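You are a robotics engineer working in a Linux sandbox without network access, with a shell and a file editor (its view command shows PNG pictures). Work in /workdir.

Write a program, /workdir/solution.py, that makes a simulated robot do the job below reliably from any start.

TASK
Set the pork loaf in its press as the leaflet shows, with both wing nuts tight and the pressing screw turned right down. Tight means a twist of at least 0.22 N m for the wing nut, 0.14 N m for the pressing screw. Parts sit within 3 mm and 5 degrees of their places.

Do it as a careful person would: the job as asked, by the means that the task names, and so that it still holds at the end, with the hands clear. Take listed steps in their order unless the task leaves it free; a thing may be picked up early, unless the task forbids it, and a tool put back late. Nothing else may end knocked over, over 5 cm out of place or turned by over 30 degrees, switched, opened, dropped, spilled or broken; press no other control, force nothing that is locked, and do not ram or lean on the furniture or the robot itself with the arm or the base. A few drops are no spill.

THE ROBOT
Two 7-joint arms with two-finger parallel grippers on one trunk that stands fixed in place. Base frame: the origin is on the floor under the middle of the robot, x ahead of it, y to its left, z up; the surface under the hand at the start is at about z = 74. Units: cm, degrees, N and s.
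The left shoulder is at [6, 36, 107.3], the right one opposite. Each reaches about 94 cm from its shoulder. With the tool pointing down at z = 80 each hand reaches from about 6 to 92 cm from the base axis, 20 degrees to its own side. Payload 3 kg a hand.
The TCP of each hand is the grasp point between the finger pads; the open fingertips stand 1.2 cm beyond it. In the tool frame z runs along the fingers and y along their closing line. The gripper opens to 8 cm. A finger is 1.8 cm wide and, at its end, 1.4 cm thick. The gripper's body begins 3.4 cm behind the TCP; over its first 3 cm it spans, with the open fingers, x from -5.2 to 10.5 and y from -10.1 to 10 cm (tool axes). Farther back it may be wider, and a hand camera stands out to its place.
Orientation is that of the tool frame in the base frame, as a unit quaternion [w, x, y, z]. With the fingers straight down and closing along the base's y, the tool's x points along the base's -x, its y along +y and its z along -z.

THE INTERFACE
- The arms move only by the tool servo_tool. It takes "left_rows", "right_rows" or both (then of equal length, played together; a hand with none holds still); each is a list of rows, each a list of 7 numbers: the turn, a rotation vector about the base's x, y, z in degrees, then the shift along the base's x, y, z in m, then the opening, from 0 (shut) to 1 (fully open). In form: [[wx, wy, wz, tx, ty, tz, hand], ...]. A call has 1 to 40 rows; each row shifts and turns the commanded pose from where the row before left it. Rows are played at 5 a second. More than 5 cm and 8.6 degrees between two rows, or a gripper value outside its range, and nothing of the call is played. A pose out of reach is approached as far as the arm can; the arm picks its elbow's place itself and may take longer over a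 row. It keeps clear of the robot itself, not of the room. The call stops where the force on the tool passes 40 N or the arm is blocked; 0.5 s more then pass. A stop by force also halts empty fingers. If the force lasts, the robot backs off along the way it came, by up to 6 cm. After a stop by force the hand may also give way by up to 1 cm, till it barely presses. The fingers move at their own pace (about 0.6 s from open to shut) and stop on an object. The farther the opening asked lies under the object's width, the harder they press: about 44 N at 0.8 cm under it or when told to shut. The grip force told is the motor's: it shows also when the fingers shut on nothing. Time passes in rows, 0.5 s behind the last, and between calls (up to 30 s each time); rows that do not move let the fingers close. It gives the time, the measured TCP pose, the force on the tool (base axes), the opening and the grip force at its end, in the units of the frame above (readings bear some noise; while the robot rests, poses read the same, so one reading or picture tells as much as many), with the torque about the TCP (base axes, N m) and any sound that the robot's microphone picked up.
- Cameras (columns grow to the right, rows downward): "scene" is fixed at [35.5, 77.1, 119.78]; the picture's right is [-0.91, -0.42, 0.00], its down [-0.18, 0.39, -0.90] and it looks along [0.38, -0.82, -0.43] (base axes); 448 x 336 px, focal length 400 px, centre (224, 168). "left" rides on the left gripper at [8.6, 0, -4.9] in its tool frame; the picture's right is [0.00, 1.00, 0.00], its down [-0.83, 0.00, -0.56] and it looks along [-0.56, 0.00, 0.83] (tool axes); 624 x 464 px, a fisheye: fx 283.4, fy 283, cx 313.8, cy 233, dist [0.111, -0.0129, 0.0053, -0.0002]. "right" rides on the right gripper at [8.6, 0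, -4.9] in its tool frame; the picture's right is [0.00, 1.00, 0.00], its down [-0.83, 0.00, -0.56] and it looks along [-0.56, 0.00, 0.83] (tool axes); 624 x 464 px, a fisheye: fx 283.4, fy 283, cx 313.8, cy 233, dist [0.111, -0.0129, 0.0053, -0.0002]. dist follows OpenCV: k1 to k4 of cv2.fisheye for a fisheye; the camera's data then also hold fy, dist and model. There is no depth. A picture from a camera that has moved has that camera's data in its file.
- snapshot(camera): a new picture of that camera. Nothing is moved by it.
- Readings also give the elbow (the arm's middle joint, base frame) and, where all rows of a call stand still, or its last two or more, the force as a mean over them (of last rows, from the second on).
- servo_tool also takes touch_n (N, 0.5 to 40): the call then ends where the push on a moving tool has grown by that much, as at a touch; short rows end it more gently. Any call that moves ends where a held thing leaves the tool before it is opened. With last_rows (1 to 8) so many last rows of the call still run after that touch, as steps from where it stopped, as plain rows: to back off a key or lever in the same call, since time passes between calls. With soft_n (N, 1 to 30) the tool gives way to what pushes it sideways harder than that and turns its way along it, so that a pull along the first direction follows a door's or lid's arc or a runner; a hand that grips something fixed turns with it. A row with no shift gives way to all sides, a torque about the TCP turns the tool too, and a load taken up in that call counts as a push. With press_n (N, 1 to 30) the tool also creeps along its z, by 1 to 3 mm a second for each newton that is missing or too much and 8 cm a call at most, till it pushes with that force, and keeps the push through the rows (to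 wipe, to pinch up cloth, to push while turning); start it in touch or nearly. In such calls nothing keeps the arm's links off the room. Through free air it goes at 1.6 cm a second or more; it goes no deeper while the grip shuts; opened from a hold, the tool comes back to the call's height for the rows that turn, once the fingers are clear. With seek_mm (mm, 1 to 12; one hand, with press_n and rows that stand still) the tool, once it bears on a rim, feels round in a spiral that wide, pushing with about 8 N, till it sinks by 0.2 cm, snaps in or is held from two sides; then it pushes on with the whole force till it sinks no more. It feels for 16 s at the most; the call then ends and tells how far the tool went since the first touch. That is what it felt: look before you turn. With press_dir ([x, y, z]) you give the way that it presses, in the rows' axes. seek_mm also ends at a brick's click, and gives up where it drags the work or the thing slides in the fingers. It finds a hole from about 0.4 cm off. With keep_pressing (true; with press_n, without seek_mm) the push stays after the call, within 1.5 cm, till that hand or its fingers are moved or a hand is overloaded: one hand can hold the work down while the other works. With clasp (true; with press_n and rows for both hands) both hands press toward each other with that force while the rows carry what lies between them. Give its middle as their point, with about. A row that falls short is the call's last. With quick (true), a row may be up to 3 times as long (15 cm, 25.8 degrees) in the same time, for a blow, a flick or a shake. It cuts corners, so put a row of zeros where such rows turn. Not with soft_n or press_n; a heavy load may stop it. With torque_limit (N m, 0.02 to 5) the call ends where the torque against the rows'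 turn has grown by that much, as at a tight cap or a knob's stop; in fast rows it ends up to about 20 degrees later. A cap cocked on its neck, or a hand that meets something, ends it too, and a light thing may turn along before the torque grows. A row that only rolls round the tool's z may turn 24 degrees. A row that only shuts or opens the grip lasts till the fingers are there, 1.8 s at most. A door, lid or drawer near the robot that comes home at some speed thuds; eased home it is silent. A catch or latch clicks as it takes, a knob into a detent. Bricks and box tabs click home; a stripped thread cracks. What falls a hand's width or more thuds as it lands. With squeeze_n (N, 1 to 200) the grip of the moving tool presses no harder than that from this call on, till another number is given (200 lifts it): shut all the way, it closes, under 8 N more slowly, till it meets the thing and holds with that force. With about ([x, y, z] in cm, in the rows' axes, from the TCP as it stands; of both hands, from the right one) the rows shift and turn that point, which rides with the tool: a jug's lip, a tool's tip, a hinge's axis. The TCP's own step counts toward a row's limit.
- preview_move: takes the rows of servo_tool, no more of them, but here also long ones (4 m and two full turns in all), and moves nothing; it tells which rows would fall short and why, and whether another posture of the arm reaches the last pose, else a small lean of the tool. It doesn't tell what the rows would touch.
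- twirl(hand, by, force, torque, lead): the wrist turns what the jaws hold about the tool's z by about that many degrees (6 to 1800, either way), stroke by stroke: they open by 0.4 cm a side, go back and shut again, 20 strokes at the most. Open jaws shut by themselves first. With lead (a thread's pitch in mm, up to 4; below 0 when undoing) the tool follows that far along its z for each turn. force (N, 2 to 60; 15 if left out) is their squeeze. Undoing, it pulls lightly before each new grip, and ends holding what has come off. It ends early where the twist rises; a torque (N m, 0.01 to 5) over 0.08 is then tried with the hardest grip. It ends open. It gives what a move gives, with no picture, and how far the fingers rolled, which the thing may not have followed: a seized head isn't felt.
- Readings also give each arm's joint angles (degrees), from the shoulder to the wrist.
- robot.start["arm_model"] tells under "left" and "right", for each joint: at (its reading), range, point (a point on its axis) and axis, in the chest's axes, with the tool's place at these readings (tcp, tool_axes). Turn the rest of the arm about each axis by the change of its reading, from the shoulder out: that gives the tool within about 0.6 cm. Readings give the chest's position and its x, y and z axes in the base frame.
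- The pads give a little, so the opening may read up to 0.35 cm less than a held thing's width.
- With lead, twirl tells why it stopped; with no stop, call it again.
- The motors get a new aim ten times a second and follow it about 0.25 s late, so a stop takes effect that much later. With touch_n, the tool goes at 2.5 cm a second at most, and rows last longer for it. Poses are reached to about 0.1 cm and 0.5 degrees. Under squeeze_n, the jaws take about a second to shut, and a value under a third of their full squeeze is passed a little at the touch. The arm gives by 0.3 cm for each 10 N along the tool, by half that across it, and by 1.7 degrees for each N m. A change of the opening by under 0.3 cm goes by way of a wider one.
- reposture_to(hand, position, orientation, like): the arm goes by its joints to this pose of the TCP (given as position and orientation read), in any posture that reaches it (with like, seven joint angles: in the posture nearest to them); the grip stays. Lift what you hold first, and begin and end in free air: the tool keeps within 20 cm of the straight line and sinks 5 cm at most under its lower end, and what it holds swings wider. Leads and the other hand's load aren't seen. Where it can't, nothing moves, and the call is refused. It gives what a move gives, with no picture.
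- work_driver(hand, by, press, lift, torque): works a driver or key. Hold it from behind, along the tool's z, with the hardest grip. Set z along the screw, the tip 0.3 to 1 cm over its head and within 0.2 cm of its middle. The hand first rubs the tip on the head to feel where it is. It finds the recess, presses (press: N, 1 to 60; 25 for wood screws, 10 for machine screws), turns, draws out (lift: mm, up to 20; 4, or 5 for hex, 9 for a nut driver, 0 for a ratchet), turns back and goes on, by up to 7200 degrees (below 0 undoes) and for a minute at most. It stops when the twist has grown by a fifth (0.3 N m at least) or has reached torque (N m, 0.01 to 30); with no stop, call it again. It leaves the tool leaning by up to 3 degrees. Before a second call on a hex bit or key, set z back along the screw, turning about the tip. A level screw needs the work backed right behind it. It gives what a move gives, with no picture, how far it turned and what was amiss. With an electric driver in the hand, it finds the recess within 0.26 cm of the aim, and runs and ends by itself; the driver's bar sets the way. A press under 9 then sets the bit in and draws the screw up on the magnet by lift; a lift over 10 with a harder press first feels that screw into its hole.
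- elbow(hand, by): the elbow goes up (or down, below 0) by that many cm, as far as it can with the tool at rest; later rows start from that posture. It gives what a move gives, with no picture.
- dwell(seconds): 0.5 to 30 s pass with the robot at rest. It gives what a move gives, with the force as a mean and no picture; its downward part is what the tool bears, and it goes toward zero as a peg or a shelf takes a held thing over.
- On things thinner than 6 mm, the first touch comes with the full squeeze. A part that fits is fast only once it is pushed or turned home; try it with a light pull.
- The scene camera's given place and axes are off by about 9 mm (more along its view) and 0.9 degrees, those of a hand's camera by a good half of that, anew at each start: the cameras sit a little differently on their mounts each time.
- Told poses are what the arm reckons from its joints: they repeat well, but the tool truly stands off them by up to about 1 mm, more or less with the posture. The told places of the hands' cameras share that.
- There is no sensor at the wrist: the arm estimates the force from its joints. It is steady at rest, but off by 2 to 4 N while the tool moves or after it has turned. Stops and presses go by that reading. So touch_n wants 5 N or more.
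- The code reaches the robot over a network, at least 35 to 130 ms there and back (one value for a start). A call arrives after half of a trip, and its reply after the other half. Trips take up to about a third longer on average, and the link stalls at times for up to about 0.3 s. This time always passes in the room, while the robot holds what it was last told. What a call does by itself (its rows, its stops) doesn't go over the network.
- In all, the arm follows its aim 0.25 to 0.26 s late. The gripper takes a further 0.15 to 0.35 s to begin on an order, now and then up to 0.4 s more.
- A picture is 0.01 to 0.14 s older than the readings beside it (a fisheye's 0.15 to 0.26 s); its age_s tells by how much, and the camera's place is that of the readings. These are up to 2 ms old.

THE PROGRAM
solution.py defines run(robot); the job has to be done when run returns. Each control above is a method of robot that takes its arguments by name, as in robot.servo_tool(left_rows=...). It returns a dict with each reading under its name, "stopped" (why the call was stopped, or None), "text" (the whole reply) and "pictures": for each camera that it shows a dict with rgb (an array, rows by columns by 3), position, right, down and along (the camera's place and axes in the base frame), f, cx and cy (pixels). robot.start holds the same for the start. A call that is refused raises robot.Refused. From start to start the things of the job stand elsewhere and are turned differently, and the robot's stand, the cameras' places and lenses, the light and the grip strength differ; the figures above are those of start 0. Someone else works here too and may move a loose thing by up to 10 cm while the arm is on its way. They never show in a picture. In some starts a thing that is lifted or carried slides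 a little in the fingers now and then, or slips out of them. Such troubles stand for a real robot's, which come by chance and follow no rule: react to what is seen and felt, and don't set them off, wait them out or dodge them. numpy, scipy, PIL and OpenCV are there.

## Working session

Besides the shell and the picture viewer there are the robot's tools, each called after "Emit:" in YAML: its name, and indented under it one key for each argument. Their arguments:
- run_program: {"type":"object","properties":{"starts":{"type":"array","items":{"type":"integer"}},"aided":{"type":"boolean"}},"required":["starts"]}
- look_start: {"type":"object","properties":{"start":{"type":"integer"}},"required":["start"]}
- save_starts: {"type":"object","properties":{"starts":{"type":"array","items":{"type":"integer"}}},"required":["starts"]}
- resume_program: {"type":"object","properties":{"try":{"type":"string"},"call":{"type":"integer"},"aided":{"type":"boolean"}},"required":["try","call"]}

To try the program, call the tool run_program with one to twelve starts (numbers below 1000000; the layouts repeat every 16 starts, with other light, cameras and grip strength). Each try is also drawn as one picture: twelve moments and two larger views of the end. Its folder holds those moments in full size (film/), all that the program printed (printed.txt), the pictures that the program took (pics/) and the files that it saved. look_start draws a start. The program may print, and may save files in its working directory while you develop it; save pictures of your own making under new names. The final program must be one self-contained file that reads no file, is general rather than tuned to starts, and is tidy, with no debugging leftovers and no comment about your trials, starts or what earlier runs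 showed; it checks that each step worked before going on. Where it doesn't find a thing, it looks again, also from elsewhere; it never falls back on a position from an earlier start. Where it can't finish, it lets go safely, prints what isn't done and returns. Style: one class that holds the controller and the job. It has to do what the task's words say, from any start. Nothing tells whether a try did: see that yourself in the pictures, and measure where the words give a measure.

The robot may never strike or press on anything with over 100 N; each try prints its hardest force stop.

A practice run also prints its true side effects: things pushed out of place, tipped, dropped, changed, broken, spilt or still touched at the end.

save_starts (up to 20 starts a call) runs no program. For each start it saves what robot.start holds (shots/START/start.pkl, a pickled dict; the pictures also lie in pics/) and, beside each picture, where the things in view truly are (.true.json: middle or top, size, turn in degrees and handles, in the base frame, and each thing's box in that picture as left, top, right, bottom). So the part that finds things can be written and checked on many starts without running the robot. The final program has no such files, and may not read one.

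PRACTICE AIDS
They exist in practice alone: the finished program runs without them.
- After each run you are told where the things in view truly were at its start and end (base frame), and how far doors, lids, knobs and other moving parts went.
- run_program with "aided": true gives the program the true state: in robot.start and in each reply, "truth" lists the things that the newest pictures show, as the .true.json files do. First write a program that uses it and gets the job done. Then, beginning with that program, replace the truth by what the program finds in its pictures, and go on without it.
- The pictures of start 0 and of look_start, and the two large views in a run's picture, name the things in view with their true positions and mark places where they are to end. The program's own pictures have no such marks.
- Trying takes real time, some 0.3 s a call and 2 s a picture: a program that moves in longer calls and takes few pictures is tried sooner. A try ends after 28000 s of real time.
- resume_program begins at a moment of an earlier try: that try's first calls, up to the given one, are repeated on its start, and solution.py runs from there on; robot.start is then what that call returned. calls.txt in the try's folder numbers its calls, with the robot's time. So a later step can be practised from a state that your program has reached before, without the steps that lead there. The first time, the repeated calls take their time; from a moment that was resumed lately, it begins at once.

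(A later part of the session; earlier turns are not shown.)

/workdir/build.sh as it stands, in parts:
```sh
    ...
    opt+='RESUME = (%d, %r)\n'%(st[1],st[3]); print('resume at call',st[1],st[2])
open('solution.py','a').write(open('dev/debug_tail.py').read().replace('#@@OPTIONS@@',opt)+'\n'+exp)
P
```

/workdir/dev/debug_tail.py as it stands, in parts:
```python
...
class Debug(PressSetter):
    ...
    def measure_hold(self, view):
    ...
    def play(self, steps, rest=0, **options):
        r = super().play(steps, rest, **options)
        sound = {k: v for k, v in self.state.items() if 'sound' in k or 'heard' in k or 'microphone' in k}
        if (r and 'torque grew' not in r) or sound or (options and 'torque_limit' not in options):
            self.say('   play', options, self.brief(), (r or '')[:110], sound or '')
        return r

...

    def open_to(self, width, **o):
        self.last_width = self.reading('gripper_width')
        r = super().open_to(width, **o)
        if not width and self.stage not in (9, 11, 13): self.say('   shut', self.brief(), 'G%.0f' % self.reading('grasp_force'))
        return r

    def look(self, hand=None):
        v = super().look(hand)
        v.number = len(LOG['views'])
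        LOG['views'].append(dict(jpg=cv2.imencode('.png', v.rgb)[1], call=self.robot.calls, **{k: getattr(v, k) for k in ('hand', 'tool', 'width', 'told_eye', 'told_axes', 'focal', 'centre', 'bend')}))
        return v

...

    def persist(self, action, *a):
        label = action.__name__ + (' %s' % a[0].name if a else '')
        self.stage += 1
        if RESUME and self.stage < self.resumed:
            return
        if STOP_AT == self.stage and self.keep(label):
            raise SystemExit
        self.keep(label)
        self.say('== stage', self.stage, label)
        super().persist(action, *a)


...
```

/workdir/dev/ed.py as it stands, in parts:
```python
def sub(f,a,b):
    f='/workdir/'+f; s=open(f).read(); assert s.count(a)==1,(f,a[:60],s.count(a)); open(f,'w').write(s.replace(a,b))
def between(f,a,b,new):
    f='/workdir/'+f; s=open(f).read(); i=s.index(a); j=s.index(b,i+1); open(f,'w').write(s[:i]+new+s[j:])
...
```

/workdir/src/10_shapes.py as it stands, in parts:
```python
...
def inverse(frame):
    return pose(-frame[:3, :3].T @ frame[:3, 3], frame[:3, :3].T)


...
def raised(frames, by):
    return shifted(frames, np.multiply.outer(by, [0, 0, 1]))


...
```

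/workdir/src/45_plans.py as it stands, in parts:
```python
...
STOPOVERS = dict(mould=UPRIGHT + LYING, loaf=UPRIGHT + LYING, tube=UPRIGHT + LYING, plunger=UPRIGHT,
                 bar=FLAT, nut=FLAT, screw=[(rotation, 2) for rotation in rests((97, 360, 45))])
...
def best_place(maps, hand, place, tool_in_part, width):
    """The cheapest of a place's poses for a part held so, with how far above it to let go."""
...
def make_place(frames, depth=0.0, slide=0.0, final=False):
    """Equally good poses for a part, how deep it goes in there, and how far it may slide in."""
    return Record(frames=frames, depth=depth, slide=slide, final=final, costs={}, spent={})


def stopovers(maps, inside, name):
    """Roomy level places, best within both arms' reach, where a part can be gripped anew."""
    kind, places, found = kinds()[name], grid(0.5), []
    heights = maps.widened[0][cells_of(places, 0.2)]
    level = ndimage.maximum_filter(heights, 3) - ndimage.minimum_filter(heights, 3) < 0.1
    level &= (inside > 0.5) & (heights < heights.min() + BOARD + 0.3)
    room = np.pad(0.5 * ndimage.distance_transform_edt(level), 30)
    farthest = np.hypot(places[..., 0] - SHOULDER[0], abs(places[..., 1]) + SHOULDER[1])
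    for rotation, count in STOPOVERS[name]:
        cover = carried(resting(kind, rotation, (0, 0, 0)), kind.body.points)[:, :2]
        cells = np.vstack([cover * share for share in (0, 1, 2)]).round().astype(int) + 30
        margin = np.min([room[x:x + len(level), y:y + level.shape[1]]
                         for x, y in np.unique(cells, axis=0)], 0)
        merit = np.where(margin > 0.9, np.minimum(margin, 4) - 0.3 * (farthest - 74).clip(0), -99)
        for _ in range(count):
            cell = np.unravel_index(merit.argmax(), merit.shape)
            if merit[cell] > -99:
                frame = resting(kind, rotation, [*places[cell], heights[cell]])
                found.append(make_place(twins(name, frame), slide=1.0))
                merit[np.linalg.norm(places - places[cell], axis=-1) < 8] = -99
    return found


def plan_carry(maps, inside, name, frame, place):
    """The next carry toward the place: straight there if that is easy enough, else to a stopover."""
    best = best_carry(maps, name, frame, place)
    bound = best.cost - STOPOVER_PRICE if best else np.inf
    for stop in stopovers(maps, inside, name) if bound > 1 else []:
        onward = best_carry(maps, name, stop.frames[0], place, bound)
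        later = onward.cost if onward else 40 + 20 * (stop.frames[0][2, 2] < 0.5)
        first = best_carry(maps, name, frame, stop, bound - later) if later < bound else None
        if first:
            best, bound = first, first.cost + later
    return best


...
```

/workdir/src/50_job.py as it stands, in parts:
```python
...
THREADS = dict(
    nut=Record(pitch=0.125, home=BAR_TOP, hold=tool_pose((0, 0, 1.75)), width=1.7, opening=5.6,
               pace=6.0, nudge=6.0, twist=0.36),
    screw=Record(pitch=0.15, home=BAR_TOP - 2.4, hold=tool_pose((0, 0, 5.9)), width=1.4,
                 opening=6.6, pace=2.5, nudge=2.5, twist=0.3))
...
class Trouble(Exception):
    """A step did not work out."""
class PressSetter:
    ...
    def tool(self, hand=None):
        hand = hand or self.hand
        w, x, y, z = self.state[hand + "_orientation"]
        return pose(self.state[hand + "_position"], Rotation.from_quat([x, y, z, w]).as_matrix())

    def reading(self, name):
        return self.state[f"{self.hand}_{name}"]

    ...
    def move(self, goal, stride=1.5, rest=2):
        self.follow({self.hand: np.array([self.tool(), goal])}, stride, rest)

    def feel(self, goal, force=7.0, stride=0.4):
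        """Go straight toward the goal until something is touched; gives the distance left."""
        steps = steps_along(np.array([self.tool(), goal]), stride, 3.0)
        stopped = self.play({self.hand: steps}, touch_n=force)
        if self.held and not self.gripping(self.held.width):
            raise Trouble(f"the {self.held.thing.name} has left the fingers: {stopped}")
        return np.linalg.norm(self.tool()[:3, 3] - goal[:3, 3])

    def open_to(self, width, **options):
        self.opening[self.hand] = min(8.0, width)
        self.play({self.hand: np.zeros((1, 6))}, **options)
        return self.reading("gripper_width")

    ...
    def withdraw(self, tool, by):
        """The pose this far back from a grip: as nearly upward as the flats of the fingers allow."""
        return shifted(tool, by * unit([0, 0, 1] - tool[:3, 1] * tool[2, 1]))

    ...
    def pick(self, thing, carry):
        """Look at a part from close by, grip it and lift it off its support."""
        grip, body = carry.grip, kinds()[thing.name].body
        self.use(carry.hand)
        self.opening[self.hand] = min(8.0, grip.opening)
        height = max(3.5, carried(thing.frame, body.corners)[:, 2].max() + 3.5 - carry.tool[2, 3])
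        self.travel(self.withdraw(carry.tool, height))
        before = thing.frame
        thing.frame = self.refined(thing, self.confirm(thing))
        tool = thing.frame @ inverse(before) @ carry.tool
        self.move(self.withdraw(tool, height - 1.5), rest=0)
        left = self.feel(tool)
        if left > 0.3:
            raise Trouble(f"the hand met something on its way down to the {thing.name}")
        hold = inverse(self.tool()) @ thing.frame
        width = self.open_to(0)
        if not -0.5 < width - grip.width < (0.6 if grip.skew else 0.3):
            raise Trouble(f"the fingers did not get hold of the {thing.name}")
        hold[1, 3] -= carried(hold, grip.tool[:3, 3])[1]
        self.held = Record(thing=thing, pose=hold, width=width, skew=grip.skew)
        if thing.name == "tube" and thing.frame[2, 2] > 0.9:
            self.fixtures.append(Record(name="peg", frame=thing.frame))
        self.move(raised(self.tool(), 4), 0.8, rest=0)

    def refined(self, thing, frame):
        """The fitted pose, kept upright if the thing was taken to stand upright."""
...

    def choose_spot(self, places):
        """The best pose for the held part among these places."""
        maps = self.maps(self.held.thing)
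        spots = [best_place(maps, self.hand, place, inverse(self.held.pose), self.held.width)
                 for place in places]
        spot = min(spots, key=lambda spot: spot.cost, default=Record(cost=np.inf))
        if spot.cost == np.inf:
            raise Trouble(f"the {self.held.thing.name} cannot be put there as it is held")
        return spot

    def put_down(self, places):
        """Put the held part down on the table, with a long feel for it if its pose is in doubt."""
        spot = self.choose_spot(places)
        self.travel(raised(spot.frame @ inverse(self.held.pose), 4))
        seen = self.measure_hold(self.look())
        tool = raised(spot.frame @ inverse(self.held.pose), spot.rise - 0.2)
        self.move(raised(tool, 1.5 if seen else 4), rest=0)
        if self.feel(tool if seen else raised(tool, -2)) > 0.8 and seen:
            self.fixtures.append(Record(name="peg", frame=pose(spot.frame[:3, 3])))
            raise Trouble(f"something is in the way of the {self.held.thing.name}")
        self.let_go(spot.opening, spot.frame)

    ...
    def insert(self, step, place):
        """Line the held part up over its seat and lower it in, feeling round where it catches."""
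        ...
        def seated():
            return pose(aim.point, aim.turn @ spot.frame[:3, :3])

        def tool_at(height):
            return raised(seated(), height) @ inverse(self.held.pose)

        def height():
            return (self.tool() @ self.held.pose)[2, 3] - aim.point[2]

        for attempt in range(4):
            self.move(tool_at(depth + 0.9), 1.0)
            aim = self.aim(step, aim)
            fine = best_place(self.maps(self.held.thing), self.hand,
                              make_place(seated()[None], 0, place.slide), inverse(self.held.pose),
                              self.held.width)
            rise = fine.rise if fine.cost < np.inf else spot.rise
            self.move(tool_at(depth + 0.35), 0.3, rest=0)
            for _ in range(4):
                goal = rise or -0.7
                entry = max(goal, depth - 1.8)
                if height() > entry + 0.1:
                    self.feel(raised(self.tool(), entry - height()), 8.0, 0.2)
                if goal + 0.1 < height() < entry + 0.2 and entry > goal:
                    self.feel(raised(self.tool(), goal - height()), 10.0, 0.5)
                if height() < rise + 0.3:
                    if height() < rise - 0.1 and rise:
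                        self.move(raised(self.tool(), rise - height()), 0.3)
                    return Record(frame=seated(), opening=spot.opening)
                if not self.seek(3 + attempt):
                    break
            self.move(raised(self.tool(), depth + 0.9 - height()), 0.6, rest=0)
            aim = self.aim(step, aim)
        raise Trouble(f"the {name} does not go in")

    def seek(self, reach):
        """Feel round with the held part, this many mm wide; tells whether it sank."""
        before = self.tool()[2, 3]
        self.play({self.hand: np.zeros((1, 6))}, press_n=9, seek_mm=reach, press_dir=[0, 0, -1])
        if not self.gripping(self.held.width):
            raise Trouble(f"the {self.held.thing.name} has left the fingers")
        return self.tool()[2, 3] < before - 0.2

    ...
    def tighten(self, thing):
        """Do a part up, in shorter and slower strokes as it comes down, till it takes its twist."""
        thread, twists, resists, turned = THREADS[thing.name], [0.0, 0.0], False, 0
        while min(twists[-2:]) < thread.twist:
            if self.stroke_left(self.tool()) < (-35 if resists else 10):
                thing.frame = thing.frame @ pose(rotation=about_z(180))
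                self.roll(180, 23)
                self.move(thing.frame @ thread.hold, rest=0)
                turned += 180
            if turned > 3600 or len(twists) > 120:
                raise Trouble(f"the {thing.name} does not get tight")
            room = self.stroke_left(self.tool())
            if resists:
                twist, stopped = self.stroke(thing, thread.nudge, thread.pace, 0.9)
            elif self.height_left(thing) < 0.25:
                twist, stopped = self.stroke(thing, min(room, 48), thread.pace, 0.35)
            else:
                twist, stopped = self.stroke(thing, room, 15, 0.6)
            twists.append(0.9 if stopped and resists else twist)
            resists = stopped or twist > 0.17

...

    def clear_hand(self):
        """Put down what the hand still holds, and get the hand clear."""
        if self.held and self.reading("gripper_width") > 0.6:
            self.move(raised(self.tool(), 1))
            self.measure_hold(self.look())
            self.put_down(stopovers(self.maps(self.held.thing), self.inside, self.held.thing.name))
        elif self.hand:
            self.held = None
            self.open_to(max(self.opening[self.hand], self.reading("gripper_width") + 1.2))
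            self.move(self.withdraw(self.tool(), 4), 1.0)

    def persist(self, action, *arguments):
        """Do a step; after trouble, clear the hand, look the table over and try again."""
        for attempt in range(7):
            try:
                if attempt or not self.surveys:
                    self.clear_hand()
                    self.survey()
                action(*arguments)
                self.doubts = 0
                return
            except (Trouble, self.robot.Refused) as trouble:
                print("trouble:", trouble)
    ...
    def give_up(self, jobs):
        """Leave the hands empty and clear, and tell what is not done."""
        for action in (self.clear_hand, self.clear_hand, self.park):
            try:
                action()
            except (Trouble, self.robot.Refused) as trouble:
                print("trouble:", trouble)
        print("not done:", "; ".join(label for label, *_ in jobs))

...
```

```bash
cd /workdir && cat > /tmp/p1.py <<'EOF'
import sys; sys.path.insert(0,'dev')
from ed import *
sub(J,'''    def open_to(self, width, **options):
        self.opening[self.hand] = min(8.0, width)
        self.play({self.hand: np.zeros((1, 6))}, **options)
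''','''    def lift(self, height):
        """Raise the held part; tells whether it came, and leaves it where it was if it is caught."""
        start = self.tool()
        if self.feel(raised(start, height), 15.0, 0.3) < 0.5:
            return True
        self.move(start, 0.3)
        return False

    def open_to(self, width):
        self.opening[self.hand] = min(8.0, width)
        self.play({self.hand: np.zeros((1, 6))})
''')
sub(J,'''        self.move(raised(self.tool(), 4), 0.8, rest=0)

    def refined''','''        if not self.lift(4):
            raise Trouble(f"the {thing.name} is caught fast")

    def refined''')
between(J,'    def choose_spot(self, places):','    def put_down(','''    def best_spot(self, places):
        """The best pose for the held part among these places, or None if the hand reaches none."""
        maps = self.maps(self.held.thing)
        spots = [best_place(maps, self.hand, place, inverse(self.held.pose), self.held.width)
                 for place in places]
        return min((spot for spot in spots if spot.cost < np.inf), key=lambda spot: spot.cost,
                   default=None)

    def choose_spot(self, places):
        spot = self.best_spot(places)
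        if not spot:
            raise Trouble(f"the {self.held.thing.name} cannot be put there as it is held")
        return spot

''')
between(J,'        for attempt in range(4):\n            self.move(tool_at(depth + 0.9)','    def seek(','''        for attempt in range(4):
            self.move(tool_at(depth + 0.9), 1.0)
            aim = self.aim(step, aim)
            rise = (self.best_spot([make_place(seated()[None], 0, place.slide)]) or spot).rise
            goal, enough = rise or -0.7, rise + (0.45 * depth if name in THREADS else 0.3)
            entry = max(goal, depth - 1.8)
            self.move(tool_at(depth + 0.35), 0.3, rest=0)
            for seeks in range(5):
                if height() > entry + 0.1:
                    self.feel(raised(self.tool(), entry - height()), 8.0, 0.2)
                if goal + 0.1 < height() < entry + 0.2 and entry > goal:
                    self.feel(raised(self.tool(), goal - height()), 10.0, 0.5)
                if height() < enough:
                    if rise and height() < rise - 0.1:
                        self.move(raised(self.tool(), rise - height()), 0.3)
                    return Record(frame=seated(), opening=spot.opening)
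                if seeks == 4 or not (self.seek(3 + attempt) or height() < enough):
                    break
            if not self.lift(depth + 0.9 - height()):
                return Record(frame=self.tool() @ self.held.pose, opening=spot.opening)
            aim = self.aim(step, aim)
        raise Trouble(f"the {name} does not go in")

''')
between(J,'    def clear_hand(self):','    def persist(','''    def clear_hand(self):
        """Put down what the hand still holds, so that it stays if that can be, and get clear."""
        if self.held and self.reading("gripper_width") > 0.6 and self.lift(2):
            self.measure_hold(self.look())
            name, maps = self.held.thing.name, self.maps(self.held.thing)
            places = stopovers(maps, self.inside, name, STOPOVERS[name])
            if not self.best_spot(places):
                as_held = (self.tool() @ self.held.pose)[:3, :3]
                places = stopovers(maps, self.inside, name, [(as_held, 6)])
            self.put_down(places)
        elif self.hand:
            self.held = None
            self.open_to(max(self.opening[self.hand], self.reading("gripper_width") + 1.2))
            self.move(self.withdraw(self.tool(), 4), 1.0)

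    def lower_load(self):
        """Lower what the hand still holds until it rests on whatever is below."""
        if self.held:
            self.held = None
            self.feel(raised(self.tool(), self.table + 2 - self.tool()[2, 3]))

''')
sub(J,'(self.clear_hand, self.clear_hand, self.park)','(self.clear_hand, self.lower_load, self.clear_hand, self.park)')
sub(J,'''THREADS[thing.name], [0.0, 0.0], False, 0
        while min(twists[-2:]) < thread.twist:''','''THREADS[thing.name], [0.0], False, 0
        while min(twists[-3:]) < thread.twist and min(twists[-2:]) < 1.5 * thread.twist:''')
sub(J,'twist=0.36','twist=0.33')
P='src/45_plans.py'
sub(P,'def stopovers(maps, inside, name):','def stopovers(maps, inside, name, ways):')
sub(P,'for rotation, count in STOPOVERS[name]:','for rotation, count in ways:')
sub(P,'for stop in stopovers(maps, inside, name) if','for stop in stopovers(maps, inside, name, STOPOVERS[name]) if')
sub('dev/debug_tail.py','def open_to(self, width, **o):','def open_to(self, width):')
sub('dev/debug_tail.py','super().open_to(width, **o)','super().open_to(width)')
EOF
python3 /tmp/p1.py && grep -n "open_to(" src/*.py | grep "=" | grep -v "def " ; cat src/10_shapes.py src/20_vision.py
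```

```text
src/50_job.py:403:        width = self.open_to(0)


# ---------------------------------------------------------------- poses

def pose(position=(0, 0, 0), rotation=None):
    matrix = np.eye(4)
    matrix[:3, 3] = position
    if rotation is not None:
        matrix[:3, :3] = rotation
    return matrix


def spin(vector):
    """Rotation matrix of a rotation vector in degrees."""
    return Rotation.from_rotvec(np.array(vector, float), degrees=True).as_matrix()


def about_x(angle):
    return spin([angle, 0, 0])


def about_y(angle):
    return spin([0, angle, 0])


def about_z(angle):
    return spin([0, 0, angle])


def turn_of(rotation):
    """Rotation vector of a rotation matrix, in degrees."""
    return Rotation.from_matrix(rotation).as_rotvec(degrees=True)


def unit(vectors):
    vectors = np.asarray(vectors, float)
    return vectors / (np.linalg.norm(vectors, axis=-1, keepdims=True) + 1e-12)


def carried(frame, points):
    return np.asarray(points) @ frame[:3, :3].T + frame[:3, 3]


def inverse(frame):
    return pose(-frame[:3, :3].T @ frame[:3, 3], frame[:3, :3].T)


def shifted(frames, by):
    frames = np.array(frames)
    frames[..., :3, 3] += by
    return frames


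def raised(frames, by):
    return shifted(frames, np.multiply.outer(by, [0, 0, 1]))


def angle_between(a, b):
    return float(np.degrees(np.arccos(np.clip(unit(a) @ unit(b), -1, 1))))


def swing(a, b):
    """The least rotation that takes direction a to direction b."""
    axis = np.cross(a, b)
    if np.linalg.norm(axis) < 1e-9:
        axis = np.cross(a, [0.6, 0.8, 0.1])
    return spin(unit(axis) * angle_between(a, b))


def heading(vector):
    return np.degrees(np.arctan2(vector[..., 1], vector[..., 0]))


def wrapped(angle):
    return (angle + 180) % 360 - 180


def ramp(value, low, high):
    return np.clip((value - low) / (high - low), 0, 1)


# ---------------------------------------------------------------- shapes

def box(x, y, z):
    """Corners of a box; a single number is a half width."""
    spans = [(-s, s) if np.isscalar(s) else s for s in (x, y, z)]
    return np.array(list(itertools.product(*spans)), float)


def circle(radius, z, x=0.0, y=0.0, count=32):
    angles = (np.arange(count) + 0.5) * 2 * np.pi / count
    return np.column_stack([x + radius * np.cos(angles), y + radius * np.sin(angles),
                            np.full(count, z)])


def turned(profile, x=0.0, y=0.0, count=32):
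    """Corners of a body of revolution with a profile of (radius, height) pairs."""
    return np.vstack([circle(radius, z, x, y, count) for radius, z in profile])


def rounded(x, y, z, radius):
    ball = unit([d for d in itertools.product((-1, 0, 1), repeat=3) if any(d)])
    core = box(x - radius, y - radius, (z[0] + radius, z[1] - radius))
    return (core[:, None] + radius * ball).reshape(-1, 3)


def hull_edges(corners):
    """Face planes of a convex solid, and its edges as (start, end, normal, normal)."""
    hull = ConvexHull(corners)
    edges = []
    for face, neighbours in enumerate(hull.neighbors):
        for corner, other in enumerate(neighbours):
            normals = hull.equations[[face, other], :3]
            if face < other and normals[0] @ normals[1] < 0.9999:
                ends = corners[np.delete(hull.simplices[face], corner)]
                edges.append(np.vstack([ends, normals]))
    return np.unique(hull.equations.round(6), axis=0), edges


def shape(solids, holes=(), spacing=0.25):
    """A union of convex solids with points along its edges, for fitting to pictures.

    holes are the rims of round holes: (radius, x, y, z, +1 or -1 for the side they face).
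    """
    planes, edges = [], []
    for corners in solids:
        faces, lines = hull_edges(corners)
        planes.append(faces)
        edges += lines
    for radius, x, y, z, side in holes:
        rim = circle(radius, z, x, y, max(16, int(radius * 16)))
        edges += [np.array([a, b, [0, 0, side], [0, 0, side]])
                  for a, b in zip(rim, np.roll(rim, 1, 0))]
    samples, lengths = [], []
    for a, b, first, second in edges:
        length = np.linalg.norm(b - a)
        count = max(1, round(length / spacing))
        for step in (np.arange(count) + 0.5) / count:
            samples.append([a + step * (b - a), (b - a) / length, first, second])
            lengths.append(length / count)
    points, tangents, first, second = np.array(samples).transpose(1, 0, 2)
    agreement = (first * second).sum(1)
    corners = np.vstack(solids)
    middle = (corners.min(0) + corners.max(0)) / 2
    return Record(solids=solids, planes=planes, points=points, tangents=tangents, first=first, second=second,
                  sharp=(agreement < 0.5) | (agreement > 0.9999), lengths=np.array(lengths),
                  corners=corners, middle=middle,
                  radius=np.linalg.norm(corners - middle, axis=1).max())


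def joined(parts):
    """One shape out of several, each given with its pose."""
    def gathered(field, move):
        return np.concatenate([move(frame, getattr(body, field)) for body, frame in parts])

    return Record(
        planes=[faces @ inverse(frame) for body, frame in parts for faces in body.planes],
        points=gathered("points", carried), middle=parts[0][0].middle,
        **{field: gathered(field, lambda frame, vectors: vectors @ frame[:3, :3].T)
           for field in ("tangents", "first", "second")},
        **{field: gathered(field, lambda _, values: values) for field in ("sharp", "lengths")})


def hidden(body, points, eye):
    """Which points the body hides from the eye, all in the body's frame."""
    covered = np.zeros(len(points), bool)
    sights = eye - points
    for planes in body.planes:
        height = points @ planes[:, :3].T + planes[:, 3] + 0.02
        slope = sights @ planes[:, :3].T
        crossing = -height / np.where(np.abs(slope) < 1e-9, 1e-9, slope)
        enter = np.where(slope < 0, crossing, 0).max(1)
        leave = np.where(slope >= 0, crossing, 1).min(1)
        covered |= enter < leave
    return covered


def gap_to(body, points):
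    """About how far the points are outside the body, in its frame."""
    return np.min([(points @ planes[:, :3].T + planes[:, 3]).max(-1) for planes in body.planes], 0)


# ---------------------------------------------------------------- pictures

def make_view(picture, hand, tool, width):
    """A fisheye picture with its camera, its colours and its map of colour gradients."""
    axes = Rotation.from_matrix([picture["right"], picture["down"], picture["along"]]).as_matrix()
    rgb = np.asarray(picture["rgb"])
    smooth = cv2.GaussianBlur(rgb.astype(np.float32), (0, 0), 0.7)
    smooth *= 110 / max(20.0, np.median(smooth[60:-120, 100:-100]))
    dx = cv2.Scharr(smooth, -1, 1, 0, scale=1 / 32)
    dy = cv2.Scharr(smooth, -1, 0, 1, scale=1 / 32)
    tensor = np.dstack([(dx * dx).mean(2), (dx * dy).mean(2), (dy * dy).mean(2)])
    noise = np.sqrt(np.percentile((tensor[..., 0] + tensor[..., 2])[60:-120, 100:-100], 30))
    eye = np.array(picture["position"], float)
    return Record(hand=hand, rgb=rgb, colour=smooth, tensor=tensor, noise=noise, tool=tool,
                  width=width, told_eye=eye, told_axes=axes, eye=eye, axes=axes,
                  focal=np.array([picture["f"], picture["fy"]]),
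                  centre=np.array([picture["cx"], picture["cy"]]),
                  bend=np.array([1, *picture["dist"]])[::-1])


def correct_view(view, error):
    """Apply a camera's mounting error: a shift and a turn in the camera's axes."""
    view.eye = view.told_eye + error[:3] @ view.told_axes
    view.axes = spin(error[3:]) @ view.told_axes


def project(view, points):
    """Pixels of points, and whether they fall inside the picture."""
    local = (points - view.eye) @ view.axes.T
    off_axis = np.hypot(local[..., 0], local[..., 1]) + 1e-9
    angle = np.arctan2(off_axis, local[..., 2])
    scale = angle * np.polyval(view.bend, angle * angle) / off_axis
    pixels = local[..., :2] * scale[..., None] * view.focal + view.centre
    rows, columns = view.rgb.shape[:2]
    inside = ((angle < 1.05) & (pixels[..., 0] > 4) & (pixels[..., 0] < columns - 5)
              & (pixels[..., 1] > 4) & (pixels[..., 1] < rows - 5))
    return pixels, inside


def sight_lines(view, pixels):
    """Unit directions of pixels in the camera's axes."""
    flat = (pixels - view.centre) / view.focal
    radius = np.linalg.norm(flat, axis=-1, keepdims=True) + 1e-9
    angles = np.linspace(0, 1.5, 600)
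    angle = np.interp(radius, angles * np.polyval(view.bend, angles ** 2), angles)
    return np.concatenate([flat * np.sin(angle) / radius, np.cos(angle)], -1)


def sample(image, pixels, how=cv2.INTER_LINEAR):
    return cv2.remap(image, pixels.astype(np.float32), None, how, borderMode=cv2.BORDER_REPLICATE)


def in_sight(view, points, others):
    """Which points neither the hand nor these other things hide from the camera."""
    seen = np.ones(len(points), bool)
    for other, place in [(hand_shape(round(view.width, 1)), view.tool), *others]:
        back = inverse(place)
        seen[seen] = ~hidden(other, carried(back, points[seen]), carried(back, view.eye))
    return seen


def outline(body, frame, view, others=(), limit=260):
    """The body's edge points that the view can see: places, pixels and normals in the picture."""
    eye = carried(inverse(frame), view.eye)
    sights = eye - body.points
    first, second = (body.first * sights).sum(1) > 0, (body.second * sights).sum(1) > 0
    chosen = np.flatnonzero((first != second) | (body.sharp & first))
    points = carried(frame, body.points[chosen])
    pixels, seen = project(view, points)
    steps = project(view, points + 0.05 * body.tangents[chosen] @ frame[:3, :3].T)[0] - pixels
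    spans = np.linalg.norm(steps, axis=1) / 0.05 * body.lengths[chosen]
    seen &= ~hidden(body, body.points[chosen], eye)
    seen[seen] = in_sight(view, points[seen], others)
    covered = np.cumsum(spans * seen)
    if len(covered) == 0 or covered[-1] < 20:
        return np.zeros((0, 3)), np.zeros((0, 2)), np.zeros((0, 2))
    count = int(min(limit, covered[-1] / 2))
    picks = np.unique(np.searchsorted(covered, (np.arange(count) + 0.5) * covered[-1] / count))
    return points[picks], pixels[picks], unit(steps[picks, ::-1] * [1, -1])


def edge_profiles(view, pixels, normals, offsets):
    """Gradient across each point's edge along its normal, and how much of an edge that is (0-1)."""
    tensor = sample(view.tensor, pixels[:, None] + offsets[:, None] * normals[:, None],
                    cv2.INTER_CUBIC)
    nx, ny = normals[:, :1], normals[:, 1:]
    across = tensor[..., 0] * nx * nx + 2 * tensor[..., 1] * nx * ny + tensor[..., 2] * ny * ny
    along = tensor[..., 0] + tensor[..., 2] - across
    clean = np.maximum(across - 3 * np.maximum(along, 0), 0)
    return np.sqrt(np.maximum(across, 0)), clean / (clean + (1.5 + 1.5 * view.noise) ** 2)


def edge_peaks(view, pixels, normals, reach, count=6):
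    """The strongest edges near each point along its normal: their offsets and weights."""
    offsets = np.arange(-reach, reach + 0.1, 0.5)
    slope, weight = edge_profiles(view, pixels, normals, offsets)
    before, here, after = slope[:, :-2], slope[:, 1:-1], slope[:, 2:]
    weight = weight[:, 1:-1] * ((here > before) & (here >= after))
    bias = 0.25 * (after - before) / np.maximum(2 * here - before - after, 1e-6)
    best = np.argsort(-weight, 1)[:, :count]
    return (np.take_along_axis(offsets[1:-1] + np.clip(bias, -0.3, 0.3), best, 1),
            np.take_along_axis(weight, best, 1))


def nudged(frame, pivot, step):
    """The frame shifted by step[:3] and turned by step[3:] degrees about the pivot."""
    turn = spin(step[3:])
    return pose(pivot + step[:3] + turn @ (frame[:3, 3] - pivot), turn @ frame[:3, :3])


def edge_terms(body, frame, views, others, pivot, reach):
    """For all seen edge points: how a small move shifts them, and the edges found near them."""
    terms = []
    for view in views:
        points, pixels, normals = outline(body, frame, view, others)
        if len(points):
            rates = np.column_stack([((project(view, points + 0.01 * axis)[0] - pixels)
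                                      * normals).sum(1) / 0.01 for axis in np.eye(3)])
            rates = np.hstack([rates, np.radians(np.cross(points - pivot, rates))])
            terms.append((rates, *edge_peaks(view, pixels, normals, reach)))
    return [np.concatenate(column) for column in zip(*terms)]


def best_move(rates, offsets, weights, spread, reach):
    """The move within the spread that lays most points on edges, by narrowing random search."""
    random = np.random.default_rng(0)
    keep = random.permutation(len(rates))[:350]
    rates, offsets, weights = rates[keep] @ spread, offsets[keep], weights[keep]
    grid = np.arange(-reach - 2, reach + 2.1, 0.5)
    rows = np.arange(len(rates)) * len(grid)
    moves = random.normal(size=(1500, spread.shape[1]))
    moves[0] = 0
    for blur, jitter in ((2.0, 0.4), (1.5, 0.2), (1.0, 0.1), (0.8, 0.05), (0.8, 0.0)):
        closeness = np.exp(-0.5 * ((grid[:, None] - offsets[:, None]) / blur) ** 2)
        table = (weights[:, None] * closeness).max(2).ravel()
        cells = np.clip((moves @ rates.T - grid[0]) * 2 + 0.5, 0, len(grid) - 1).astype(int)
        merit = table[cells + rows].mean(1) - 0.004 * (moves ** 2).sum(1)
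        elite = moves[np.argsort(-merit)[:30]]
        children = np.repeat(elite, 20, 0)
        moves = np.vstack([elite, children + jitter * random.normal(size=children.shape)])
    return spread @ elite[0]


def fit(body, frame, views, spread, others=(), pivot=None):
    """Fit a body's pose to the edges in the views.

    spread is a 6 x n matrix whose columns are the likely moves (cm and degrees, about the
    pivot). Gives the pose, the share of its edge points that lie on edges, and their number.
    """
    pivot = carried(frame, body.middle) if pivot is None else pivot
    start, move = frame, np.zeros(spread.shape[1])
    terms = edge_terms(body, frame, views, others, pivot, 3)
    if not terms:
        return Record(frame=frame, score=0.0, count=0)
    sway = np.percentile(np.linalg.norm(terms[0] @ spread, axis=1), 80)
    if sway > 1.2:
        reach = int(min(2.5 * sway + 2, 24))
        terms = edge_terms(body, frame, views, others, pivot, reach)
        move = np.linalg.pinv(spread) @ best_move(*terms, spread, reach)
    for blur in (1.5, 1.0, 0.7):
        frame = nudged(start, pivot, spread @ move)
        terms = edge_terms(body, frame, views, others, pivot + (spread @ move)[:3], 4)
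        if not terms:
            return Record(frame=frame, score=0.0, count=0)
        rates, offsets, weights = terms
        rates, step = rates @ spread, np.zeros_like(move)
        for _ in range(6):
            near = weights * np.exp(-0.5 * ((offsets - (rates @ step)[:, None]) / blur) ** 2)
            pull = near / (near.sum(1, keepdims=True) + 0.2) * TRUST / blur ** 2
            step = np.linalg.solve((rates.T * pull.sum(1)) @ rates + np.eye(len(move)),
                                   rates.T @ (pull * offsets).sum(1) - move)
        move = move + step
    support = (weights * np.exp(-0.5 * (offsets - (rates @ step)[:, None]) ** 2)).max(1)
    return Record(frame=nudged(start, pivot, spread @ move), score=support.mean(), count=len(rates))


def leeway(shift, turn, axes=None):
    """Spread for fit: likely shifts (cm) and turns (degrees) along the given axes."""
    axes = np.eye(3) if axes is None else axes
    return block_diag(axes * np.maximum(shift, 1e-3), axes * np.maximum(turn, 1e-3))
```

```bash
cd /workdir && cat src/25_calibration.py src/30_search.py; awk 'length>100{print FILENAME": "FNR": "length}' src/*.py | wc -l
```

```text
# ---------------------------------------------------------------- calibration

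def features(view):
    """Sight lines and descriptors of a picture's distinctive spots."""
    grey = cv2.cvtColor(view.rgb, cv2.COLOR_RGB2GRAY)
    grey = np.clip(grey * (110 / max(20, np.median(grey))), 0, 255).astype(np.uint8)
    finder = cv2.SIFT_create(1500, contrastThreshold=0.015, enable_precise_upscale=True)
    spots, descriptors = finder.detectAndCompute(grey, None)
    lines = sight_lines(view, np.array([spot.pt for spot in spots]))
    central = lines[:, 2] > 0.5
    return lines[central], np.sqrt(descriptors / descriptors.sum(1, keepdims=True))[central]


def matches(views):
    """Spots seen in two views: the numbers of both views and the sight line in each."""
    found, pairs = [features(view) for view in views], []
    for i, j in itertools.combinations(range(len(views)), 2):
        base = views[j].eye - views[i].eye
        likeness = found[i][1] @ found[j][1].T
        partner = likeness.argmax(1)
        second, first = np.partition(likeness, -2, axis=1)[:, -2:].T
        good = (1 - first < 0.7 * (1 - second)) & (likeness.argmax(0)[partner] == range(len(first)))
        lines, others = found[i][0][good], found[j][0][partner[good]]
        a, b = lines @ views[i].axes, others @ views[j].axes
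        normal = np.cross(a, b)
        size = (normal * normal).sum(1) + 1e-9
        depths = np.array([(np.cross(base, ray) * normal).sum(1) / size for ray in (b, a)])
        good = (depths.min(0) > 15) & (abs(normal @ base) / np.sqrt(size) < 1.5 + 0.03 * depths[0])
        pairs.append((np.full(good.sum(), i), np.full(good.sum(), j), lines[good], others[good]))
    return [np.concatenate(column) for column in zip(*pairs)]


def mounting_errors(views):
    """How each hand's camera sits off its told place, from sight lines that have to meet."""
    first, second, lines, others = matches(views)
    slack = np.array([0.08] * 3 + [0.1] * 3)

    def misses(values, scale):
        mounts, wobble = values[:12].reshape(2, 6), values[12:].reshape(-1, 6)
        for view, own in zip(views, wobble if len(wobble) else np.zeros((len(views), 6))):
            correct_view(view, mounts[HANDS.index(view.hand)] + own)
        axes, eyes = np.array([view.axes for view in views]), np.array([view.eye for view in views])
        a = np.einsum("ni,nij->nj", lines, axes[first])
        b = np.einsum("ni,nij->nj", others, axes[second])
        base = eyes[second] - eyes[first]
        across_a, across_b = np.cross(base, a), np.cross(base, b)
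        pixels = views[0].focal[0] * (a * across_b).sum(1) / np.sqrt(
            (across_a ** 2).sum(1) + (across_b ** 2).sum(1))
        robust = np.sign(pixels) * scale * np.sqrt(np.log1p((pixels / scale) ** 2))
        return np.concatenate([robust, mounts.ravel(), (wobble / slack).ravel()])

    values = np.zeros(12)
    for scale in (3, 1, 0.5):
        values = least_squares(misses, values, args=(scale,)).x
    values = least_squares(misses, np.r_[values, np.zeros(6 * len(views))], args=(0.5,),
                           max_nfev=8).x
    return dict(zip(HANDS, values[:12].reshape(2, 6)))


# ---------------------------------------------------------------- colours

def tints(view):
    """Logarithms of red over green, blue over green, and brightness."""
    logs = np.log(view.colour + 5)
    return np.dstack([logs[..., 0] - logs[..., 1], logs[..., 2] - logs[..., 1], logs.mean(2)])


def table_tint(views, height):
    """The commonest pale tint on the table in front of the robot, as one camera sees it."""
    points = np.mgrid[56:88:1.0, -55:56:1.0, height:height + 1].reshape(3, -1).T
    seen = []
    for view in views:
        pixels, inside = project(view, points)
        seen.append(sample(tints(view), pixels[None])[0, inside, :2])
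    seen = np.vstack(seen)
    seen = seen[(abs(seen) < 0.35).all(1) & (seen[:, 0] - seen[:, 1] < 0.2)]
    tint = np.median(seen, 0)
    for _ in range(12):
        weights = np.exp(-0.5 * (((seen - tint) / 0.025) ** 2).sum(1))
        tint = weights @ seen / weights.sum()
    return tint


def paint(view, tint):
    """Give the view a map of how well each pixel fits each colour, and whether it is unhidden."""
    red, blue, light = np.moveaxis(cv2.GaussianBlur(tints(view), (0, 0), 0.6) - [*tint, 0], 2, 0)
    table = np.exp(-0.5 * ((red / 0.03) ** 2 + (blue / 0.03) ** 2))
    light = light - (np.median(light[table > 0.7]) if np.mean(table > 0.7) > 0.03 else 4.7)
    warm, slope = red - blue, np.sqrt(view.tensor[..., 0] + view.tensor[..., 2])
    grey = ramp(red + blue, 0.02, 0.08) * ramp(warm, 0.3, 0.15)
    maps = dict(
        table=table,
        bamboo=ramp(warm, 0.3, 0.45) * ramp(red, 0.1, 0.18) * ramp(red, 0.6, 0.5),
        steel=np.maximum(grey, ramp(light, 0.6, 0.9) * ramp(warm, 0.3, 0.15)),
        dark=grey * ramp(light, 0.4, 0),
        edge=cv2.GaussianBlur(ramp(slope, 3, 10), (0, 0), 1.5),
        red=ramp(red, 0.5, 0.7) * ramp(blue, -0.45, -0.3),
        green=ramp(red, 0.1, 0) * ramp(blue, -0.15, -0.3),
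        brass=ramp(red + blue, -0.15, -0.35) * ramp(red, 0.05, 0.15))
    rows, columns = table.shape
    coarse = np.mgrid[2:rows:4, 2:columns:4][::-1].transpose(1, 2, 0)
    lines, back = sight_lines(view, coarse.reshape(-1, 2)) @ view.axes, inverse(view.tool)
    covered = hidden(hand_shape(round(view.width, 1)), carried(back, view.eye + 25 * lines),
                     carried(back, view.eye)).reshape(coarse.shape[:2])
    clear = cv2.resize((~ndimage.binary_dilation(covered)).astype(np.uint8), (columns, rows))
    layers = [maps[colour] for colour in COLOURS] + [np.ones_like(table)]
    view.paint = (255 * np.dstack(layers) * clear[..., None]).astype(np.uint8)


def blotted(view, others):
    """A copy of the view in which these things hide what lies behind them."""
    clear = np.ones(view.paint.shape[:2], np.uint8)
    for body, frame in others:
        for corners in body.solids:
            shares = np.linspace(0, 1, 5)[:, None, None]
            points = (corners * shares + np.roll(corners, 1, 0) * (1 - shares)).reshape(-1, 3)
            pixels = np.clip(project(view, carried(frame, points))[0], -2000, 2000)
            cv2.fillConvexPoly(clear, cv2.convexHull(pixels.round().astype(np.int32)), 0)
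    return Record(**{**vars(view), "paint": view.paint * cv2.erode(clear, None)[..., None]})


def votes(views, points):
    """For each point the share of the views that show each colour there, and how many see it."""
    total = np.zeros((*points.shape[:-1], len(COLOURS) + 1), np.float32)
    for view in views:
        pixels, inside = project(view, points)
        columns, rows = (pixels[inside] + 0.5).astype(int).T
        total[inside] += view.paint[rows, columns]
    return total[..., :-1] / np.maximum(total[..., -1:], 3 * 255), total[..., -1] / 255


# ---------------------------------------------------------------- finding things

def grid(pitch):
    """x and y of the cells of a map of the work area."""
    return np.mgrid[AREA[0, 0]:AREA[0, 1]:pitch, AREA[1, 0]:AREA[1, 1]:pitch].transpose(1, 2, 0)


def cells_of(points, pitch):
    """Map indices of points."""
    cells = np.round((np.asarray(points)[..., :2] - AREA[:, 0]) / pitch).astype(int)
    cells = np.clip(cells, 0, np.ceil(np.diff(AREA).ravel() / pitch).astype(int) - 1)
    return cells[..., 0], cells[..., 1]


def fill_outline(image, points, pitch, value):
    """Raise the cells under the convex hull of the points to a value."""
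    corners = np.round((points[:, 1::-1] - AREA[::-1, 0]) / pitch * 16).astype(np.int32)
    patch = cv2.fillConvexPoly(np.zeros(image.shape, np.uint8), cv2.convexHull(corners), 1, shift=4)
    image[patch > 0] = np.maximum(image[patch > 0], value)


def table_top(views, height):
    """How far each cell of a 0.5 cm map lies inside the table's edge."""
    places = grid(0.5)
    shares = votes(views, np.dstack([places, np.full(places.shape[:2], height)]))[0]
    bare = ndimage.binary_opening(shares[..., COLOURS.index("table")] > 0.55, np.ones((3, 3)))
    labels, count = ndimage.label(bare)
    large = np.bincount(labels.ravel(), minlength=count + 1) > 600
    top = np.zeros(bare.shape, np.uint8)
    fill_outline(top, places[bare & large[labels]], 0.5, 1)
    return 0.5 * (ndimage.distance_transform_edt(top) - ndimage.distance_transform_edt(1 - top))


def resting(kind, rotation, place):
    """The pose of a thing turned so, with its middle over the place and its lowest point on it."""
    middle = rotation @ kind.body.middle
    lowest = (kind.body.corners @ rotation[2]).min()
    return pose(np.asarray(place) - [middle[0], middle[1], lowest], rotation)


@functools.cache
def probes(name):
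    """Points in a thing, and points beside it; of a large thing only those near its base.

    A mirror-like thing has no colour of its own, so its points are put on its edges.
    """
    body, random = kinds()[name].body, np.random.default_rng(0)
    low, high = body.corners.min(0) - 2, body.corners.max(0) + 2
    if body.radius > LARGE:
        low[2], high[2] = 0, 1
    points = random.uniform(low, high, (20000, 3))
    gaps, count = gap_to(body, points), int(40 + 12 * body.radius)
    own = body.points[body.sharp] if kinds()[name].colour == "edge" else points[gaps < -0.1]
    return random.permutation(own)[:count], points[(gaps > 0.6) & (gaps < 2)][:count]


def proposals(kind, rotations, views, ground, allowed, count):
    """The poses in which the thing covers most of its colour and leaves least of it beside it.

    ground and allowed are maps of 0.5 cm pitch. Gives up to count poses for each lean.
    """
    @functools.cache
    def layer(level):
        shares = votes(views, np.dstack([grid(0.5), ground + 0.5 * level]))[0]
        return np.pad(shares[..., COLOURS.index(kind.colour)], 60)

    (rows, columns), found, chosen = allowed.shape, [], []
    for rotation in rotations:
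        frame, merit = resting(kind, rotation, (0, 0, 0)), np.zeros((rows, columns), np.float32)
        for points, weight in zip(probes(kind.name), (1, -0.7)):
            cells = np.round(carried(frame, points) * 2).astype(int)
            cells = cells[cells[:, 2] >= 0]
            for x, y, level in cells + [60, 60, 0]:
                level -= level % 2 * (level > 6)
                merit += weight / len(cells) * layer(level)[x:x + rows, y:y + columns]
        merit *= allowed
        peaks = np.argwhere((merit == ndimage.maximum_filter(merit, 5)) & (merit > 0.08))
        found += [(merit[x, y], np.array([x, y]), rotation) for x, y in peaks]
    found.sort(key=lambda item: -item[0])
    for merit, cell, rotation in found[:3000]:
        rivals = [np.linalg.norm(spot - cell) for _, spot, other in chosen
                  if abs(other[2, 2] - rotation[2, 2]) < 0.05]
        if merit > 0.4 * found[0][0] and len(rivals) < count and sum(np.less(rivals, 6)) < 3:
            chosen.append((merit, cell, rotation))
    return [(merit, resting(kind, rotation, [*grid(0.5)[x, y], ground[x, y]]))
            for merit, (x, y), rotation in chosen]


def nearest_views(views, point, count):
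    """The nearest views in which the point is not hidden by the hand."""
    showing = [view for view in views if votes([view], point[None])[1][0] > 0.5]
    return sorted(showing, key=lambda view: np.linalg.norm(view.eye - point))[:count]


def colour_share(kind, frame, views, others):
    """How much of what the views can see of a thing has its colour."""
    points, shares = carried(frame, probes(kind.name)[0]), [np.zeros(5)]
    for view in views:
        pixels, inside = project(view, points)
        columns, rows = (pixels[inside & in_sight(view, points, others)] + 0.5).astype(int).T
        shares.append(view.paint[rows, columns, COLOURS.index(kind.colour)] / 255)
    return np.concatenate(shares).mean()


def refit(kind, frame, views, others, rough):
    """Fit a thing to the nearest views, roughly and then finely; no score without its colour."""
    large = kind.body.radius > LARGE
    lean = 0.3 if large else 8
    near = nearest_views(views, carried(frame, kind.body.middle * [1, 1, not large]), 7)
    found = fit(kind.body, frame, near, leeway([rough, rough, 0.3], [lean, lean, 8]), others)
    found = fit(kind.body, found.frame, near, leeway([0.2] * 3, [lean / 2] * 2 + [4]), others)
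    found.colour = colour_share(kind, found.frame, near, others)
    found.score *= min(1, found.count / 120) * (len(near) > 1 and found.colour > 0.18)
    return found


def search(kind, rotations, views, ground, allowed, others):
    """The best pose of a thing among the allowed cells, as refit gives it, or None."""
    clear, best = [blotted(view, others) for view in views], None
    count = 3 if kind.body.radius > LARGE else 8 if len(rotations) < 80 else 5
    starts = itertools.product(proposals(kind, rotations, clear, ground, allowed, count),
                               (-3.5, 0, 3.5) if kind.name == "leaflet" else (0,))
    for (merit, frame), across in starts:
        found = refit(kind, frame @ pose((0, across, 0)), views, others, 0.7)
        corners = carried(found.frame, kind.body.corners)
        support = (corners[:, 2] - ground[cells_of(corners, 0.5)]).min()
        found.merit = found.score + 0.3 * merit
        if -1.2 < support < 1.5 and (best is None or found.merit > best.merit):
            best = found
    return best
28
```

```bash
cd /workdir && awk 'length>100{print FILENAME":"FNR": "$0}' src/*.py; python3 -m pyflakes solution.py 2>&1 | head -3; grep -n "hand_shape\|^import\|^from" src/*.py | head -20
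```

```text
src/10_shapes.py:145:     return Record(solids=solids, planes=planes, points=points, tangents=tangents, first=first, second=second,
src/15_parts.py:77:     return [way @ about_z(turn) for way in ways for turn in range(0, 1 if name in ROUND else 180, 30)]
src/15_parts.py:98:         "mould": (pipe_shape(2.88, 2.56, 9), "edge", rests((0, 1, 1), (12, 360, 45), (90, 180, 10))),
src/40_arms.py:64:     up, down = (raised([tools[end]] * 6, shares * (heights[end] - tools[end, 2, 3])) for end in (0, -1))
src/45_plans.py:98:                 place.costs[number, hand] = best_place(maps, hand, place, grip.tool, grip.width).cost
src/45_plans.py:137:     """The next carry toward the place: straight there if that is easy enough, else to a stopover."""
src/45_plans.py:153:     return (0.2 * (far - 75.5).clip(0, 12) ** 2).sum((0, 2)) + 100 * (far.min(0) - 77.5).clip(0).sum(1)
src/45_plans.py:206:                     best, bound = Record(hand=hand, move=move, hold=holds[number], price=price), total
src/50_job.py:106:         """Raise the held part; tells whether it came, and leaves it where it was if it is caught."""
src/50_job.py:125:         points = [palm_points(), finger_points(8.0), finger_points(round(self.opening[self.hand], 1))]
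src/50_job.py:132:         lack = np.maximum(2 - headroom(heights, path, points), 1 - arm_headroom(maps, self.hand, path))
src/50_job.py:147:             for thing in self.things if thing.name in SLIDE and thing.name != "tube" and not thing.step
src/50_job.py:161:         """The pose this far back from a grip: as nearly upward as the flats of the fingers allow."""
src/50_job.py:181:             bodies.append((kinds()["foot"].bulk, self.foot.frame if foot_frame is None else foot_frame))
src/50_job.py:229:         frame = max(twins(name, frame), key=lambda twin: (round(twin[2, 2], 2), twin[:3, 0] @ frame[:3, 0]))
src/50_job.py:257:         own = [part for part in self.mounted() if thing is self.foot and part.name in ("tube", "bar")]
src/50_job.py:280:             return ground, (self.inside > 0) & ~ndimage.binary_dilation(ground > self.table, iterations=16)
src/50_job.py:285:         return ground, (self.inside > 0) & ~ndimage.binary_dilation(taken > ground + 0.8 * tumbled_off)
src/50_job.py:295:             fits += [refit(kind, raised(frame, rise), views, self.hiders(thing), 0.3) for rise in rises
src/50_job.py:296:                      for frame in spun(self.seat_of(self.step), 30)[:6 if thing.name in THREADS else 1]]
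src/50_job.py:297:         found = max(filter(None, fits), key=lambda found: found.score + 0.3 * found.colour, default=None)
src/50_job.py:358:                     and len(outline(kinds()[other.name].body, other.frame, view, self.hiders(other))[0]) > 60):
src/50_job.py:374:                        leeway([slip, 0.05, slip], [skew, 12 * slip, 1], axes), pivot=view.tool[:3, 3])
src/50_job.py:418:         """Open the fingers on a part that is to stay in this pose, and draw the hand clear of it."""
src/50_job.py:522:         twin = max(twins(step.name, frame), key=lambda twin: np.trace(twin[:3, :3].T @ seat[:3, :3]))
src/50_job.py:549:             loose = [thing for thing in self.named(name) if not thing.step and thing.frame is not None]
src/50_job.py:616:             abs(posture(hand, sweep).twist + 45) < 110].max() + 3 * (hand != self.hand) for hand in HANDS}
src/50_job.py:659:         turn, stopped = self.roll(-angle, pace, thread.pitch * angle / 360, rest=2, torque_limit=limit)
python3.13: No module named pyflakes
src/00_head.py:5:import functools
src/00_head.py:6:import itertools
src/00_head.py:7:from types import SimpleNamespace as Record
src/00_head.py:9:import cv2
src/00_head.py:10:import numpy as np
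src/00_head.py:11:from scipy import ndimage
src/00_head.py:12:from scipy.linalg import block_diag
src/00_head.py:13:from scipy.optimize import least_squares
src/00_head.py:14:from scipy.spatial import ConvexHull
src/00_head.py:15:from scipy.spatial.transform import Rotation, Slerp
src/15_parts.py:4:def hand_shape(width):
src/20_vision.py:58:    for other, place in [(hand_shape(round(view.width, 1)), view.tool), *others]:
src/30_search.py:46:    covered = hidden(hand_shape(round(view.width, 1)), carried(back, view.eye + 25 * lines),
```

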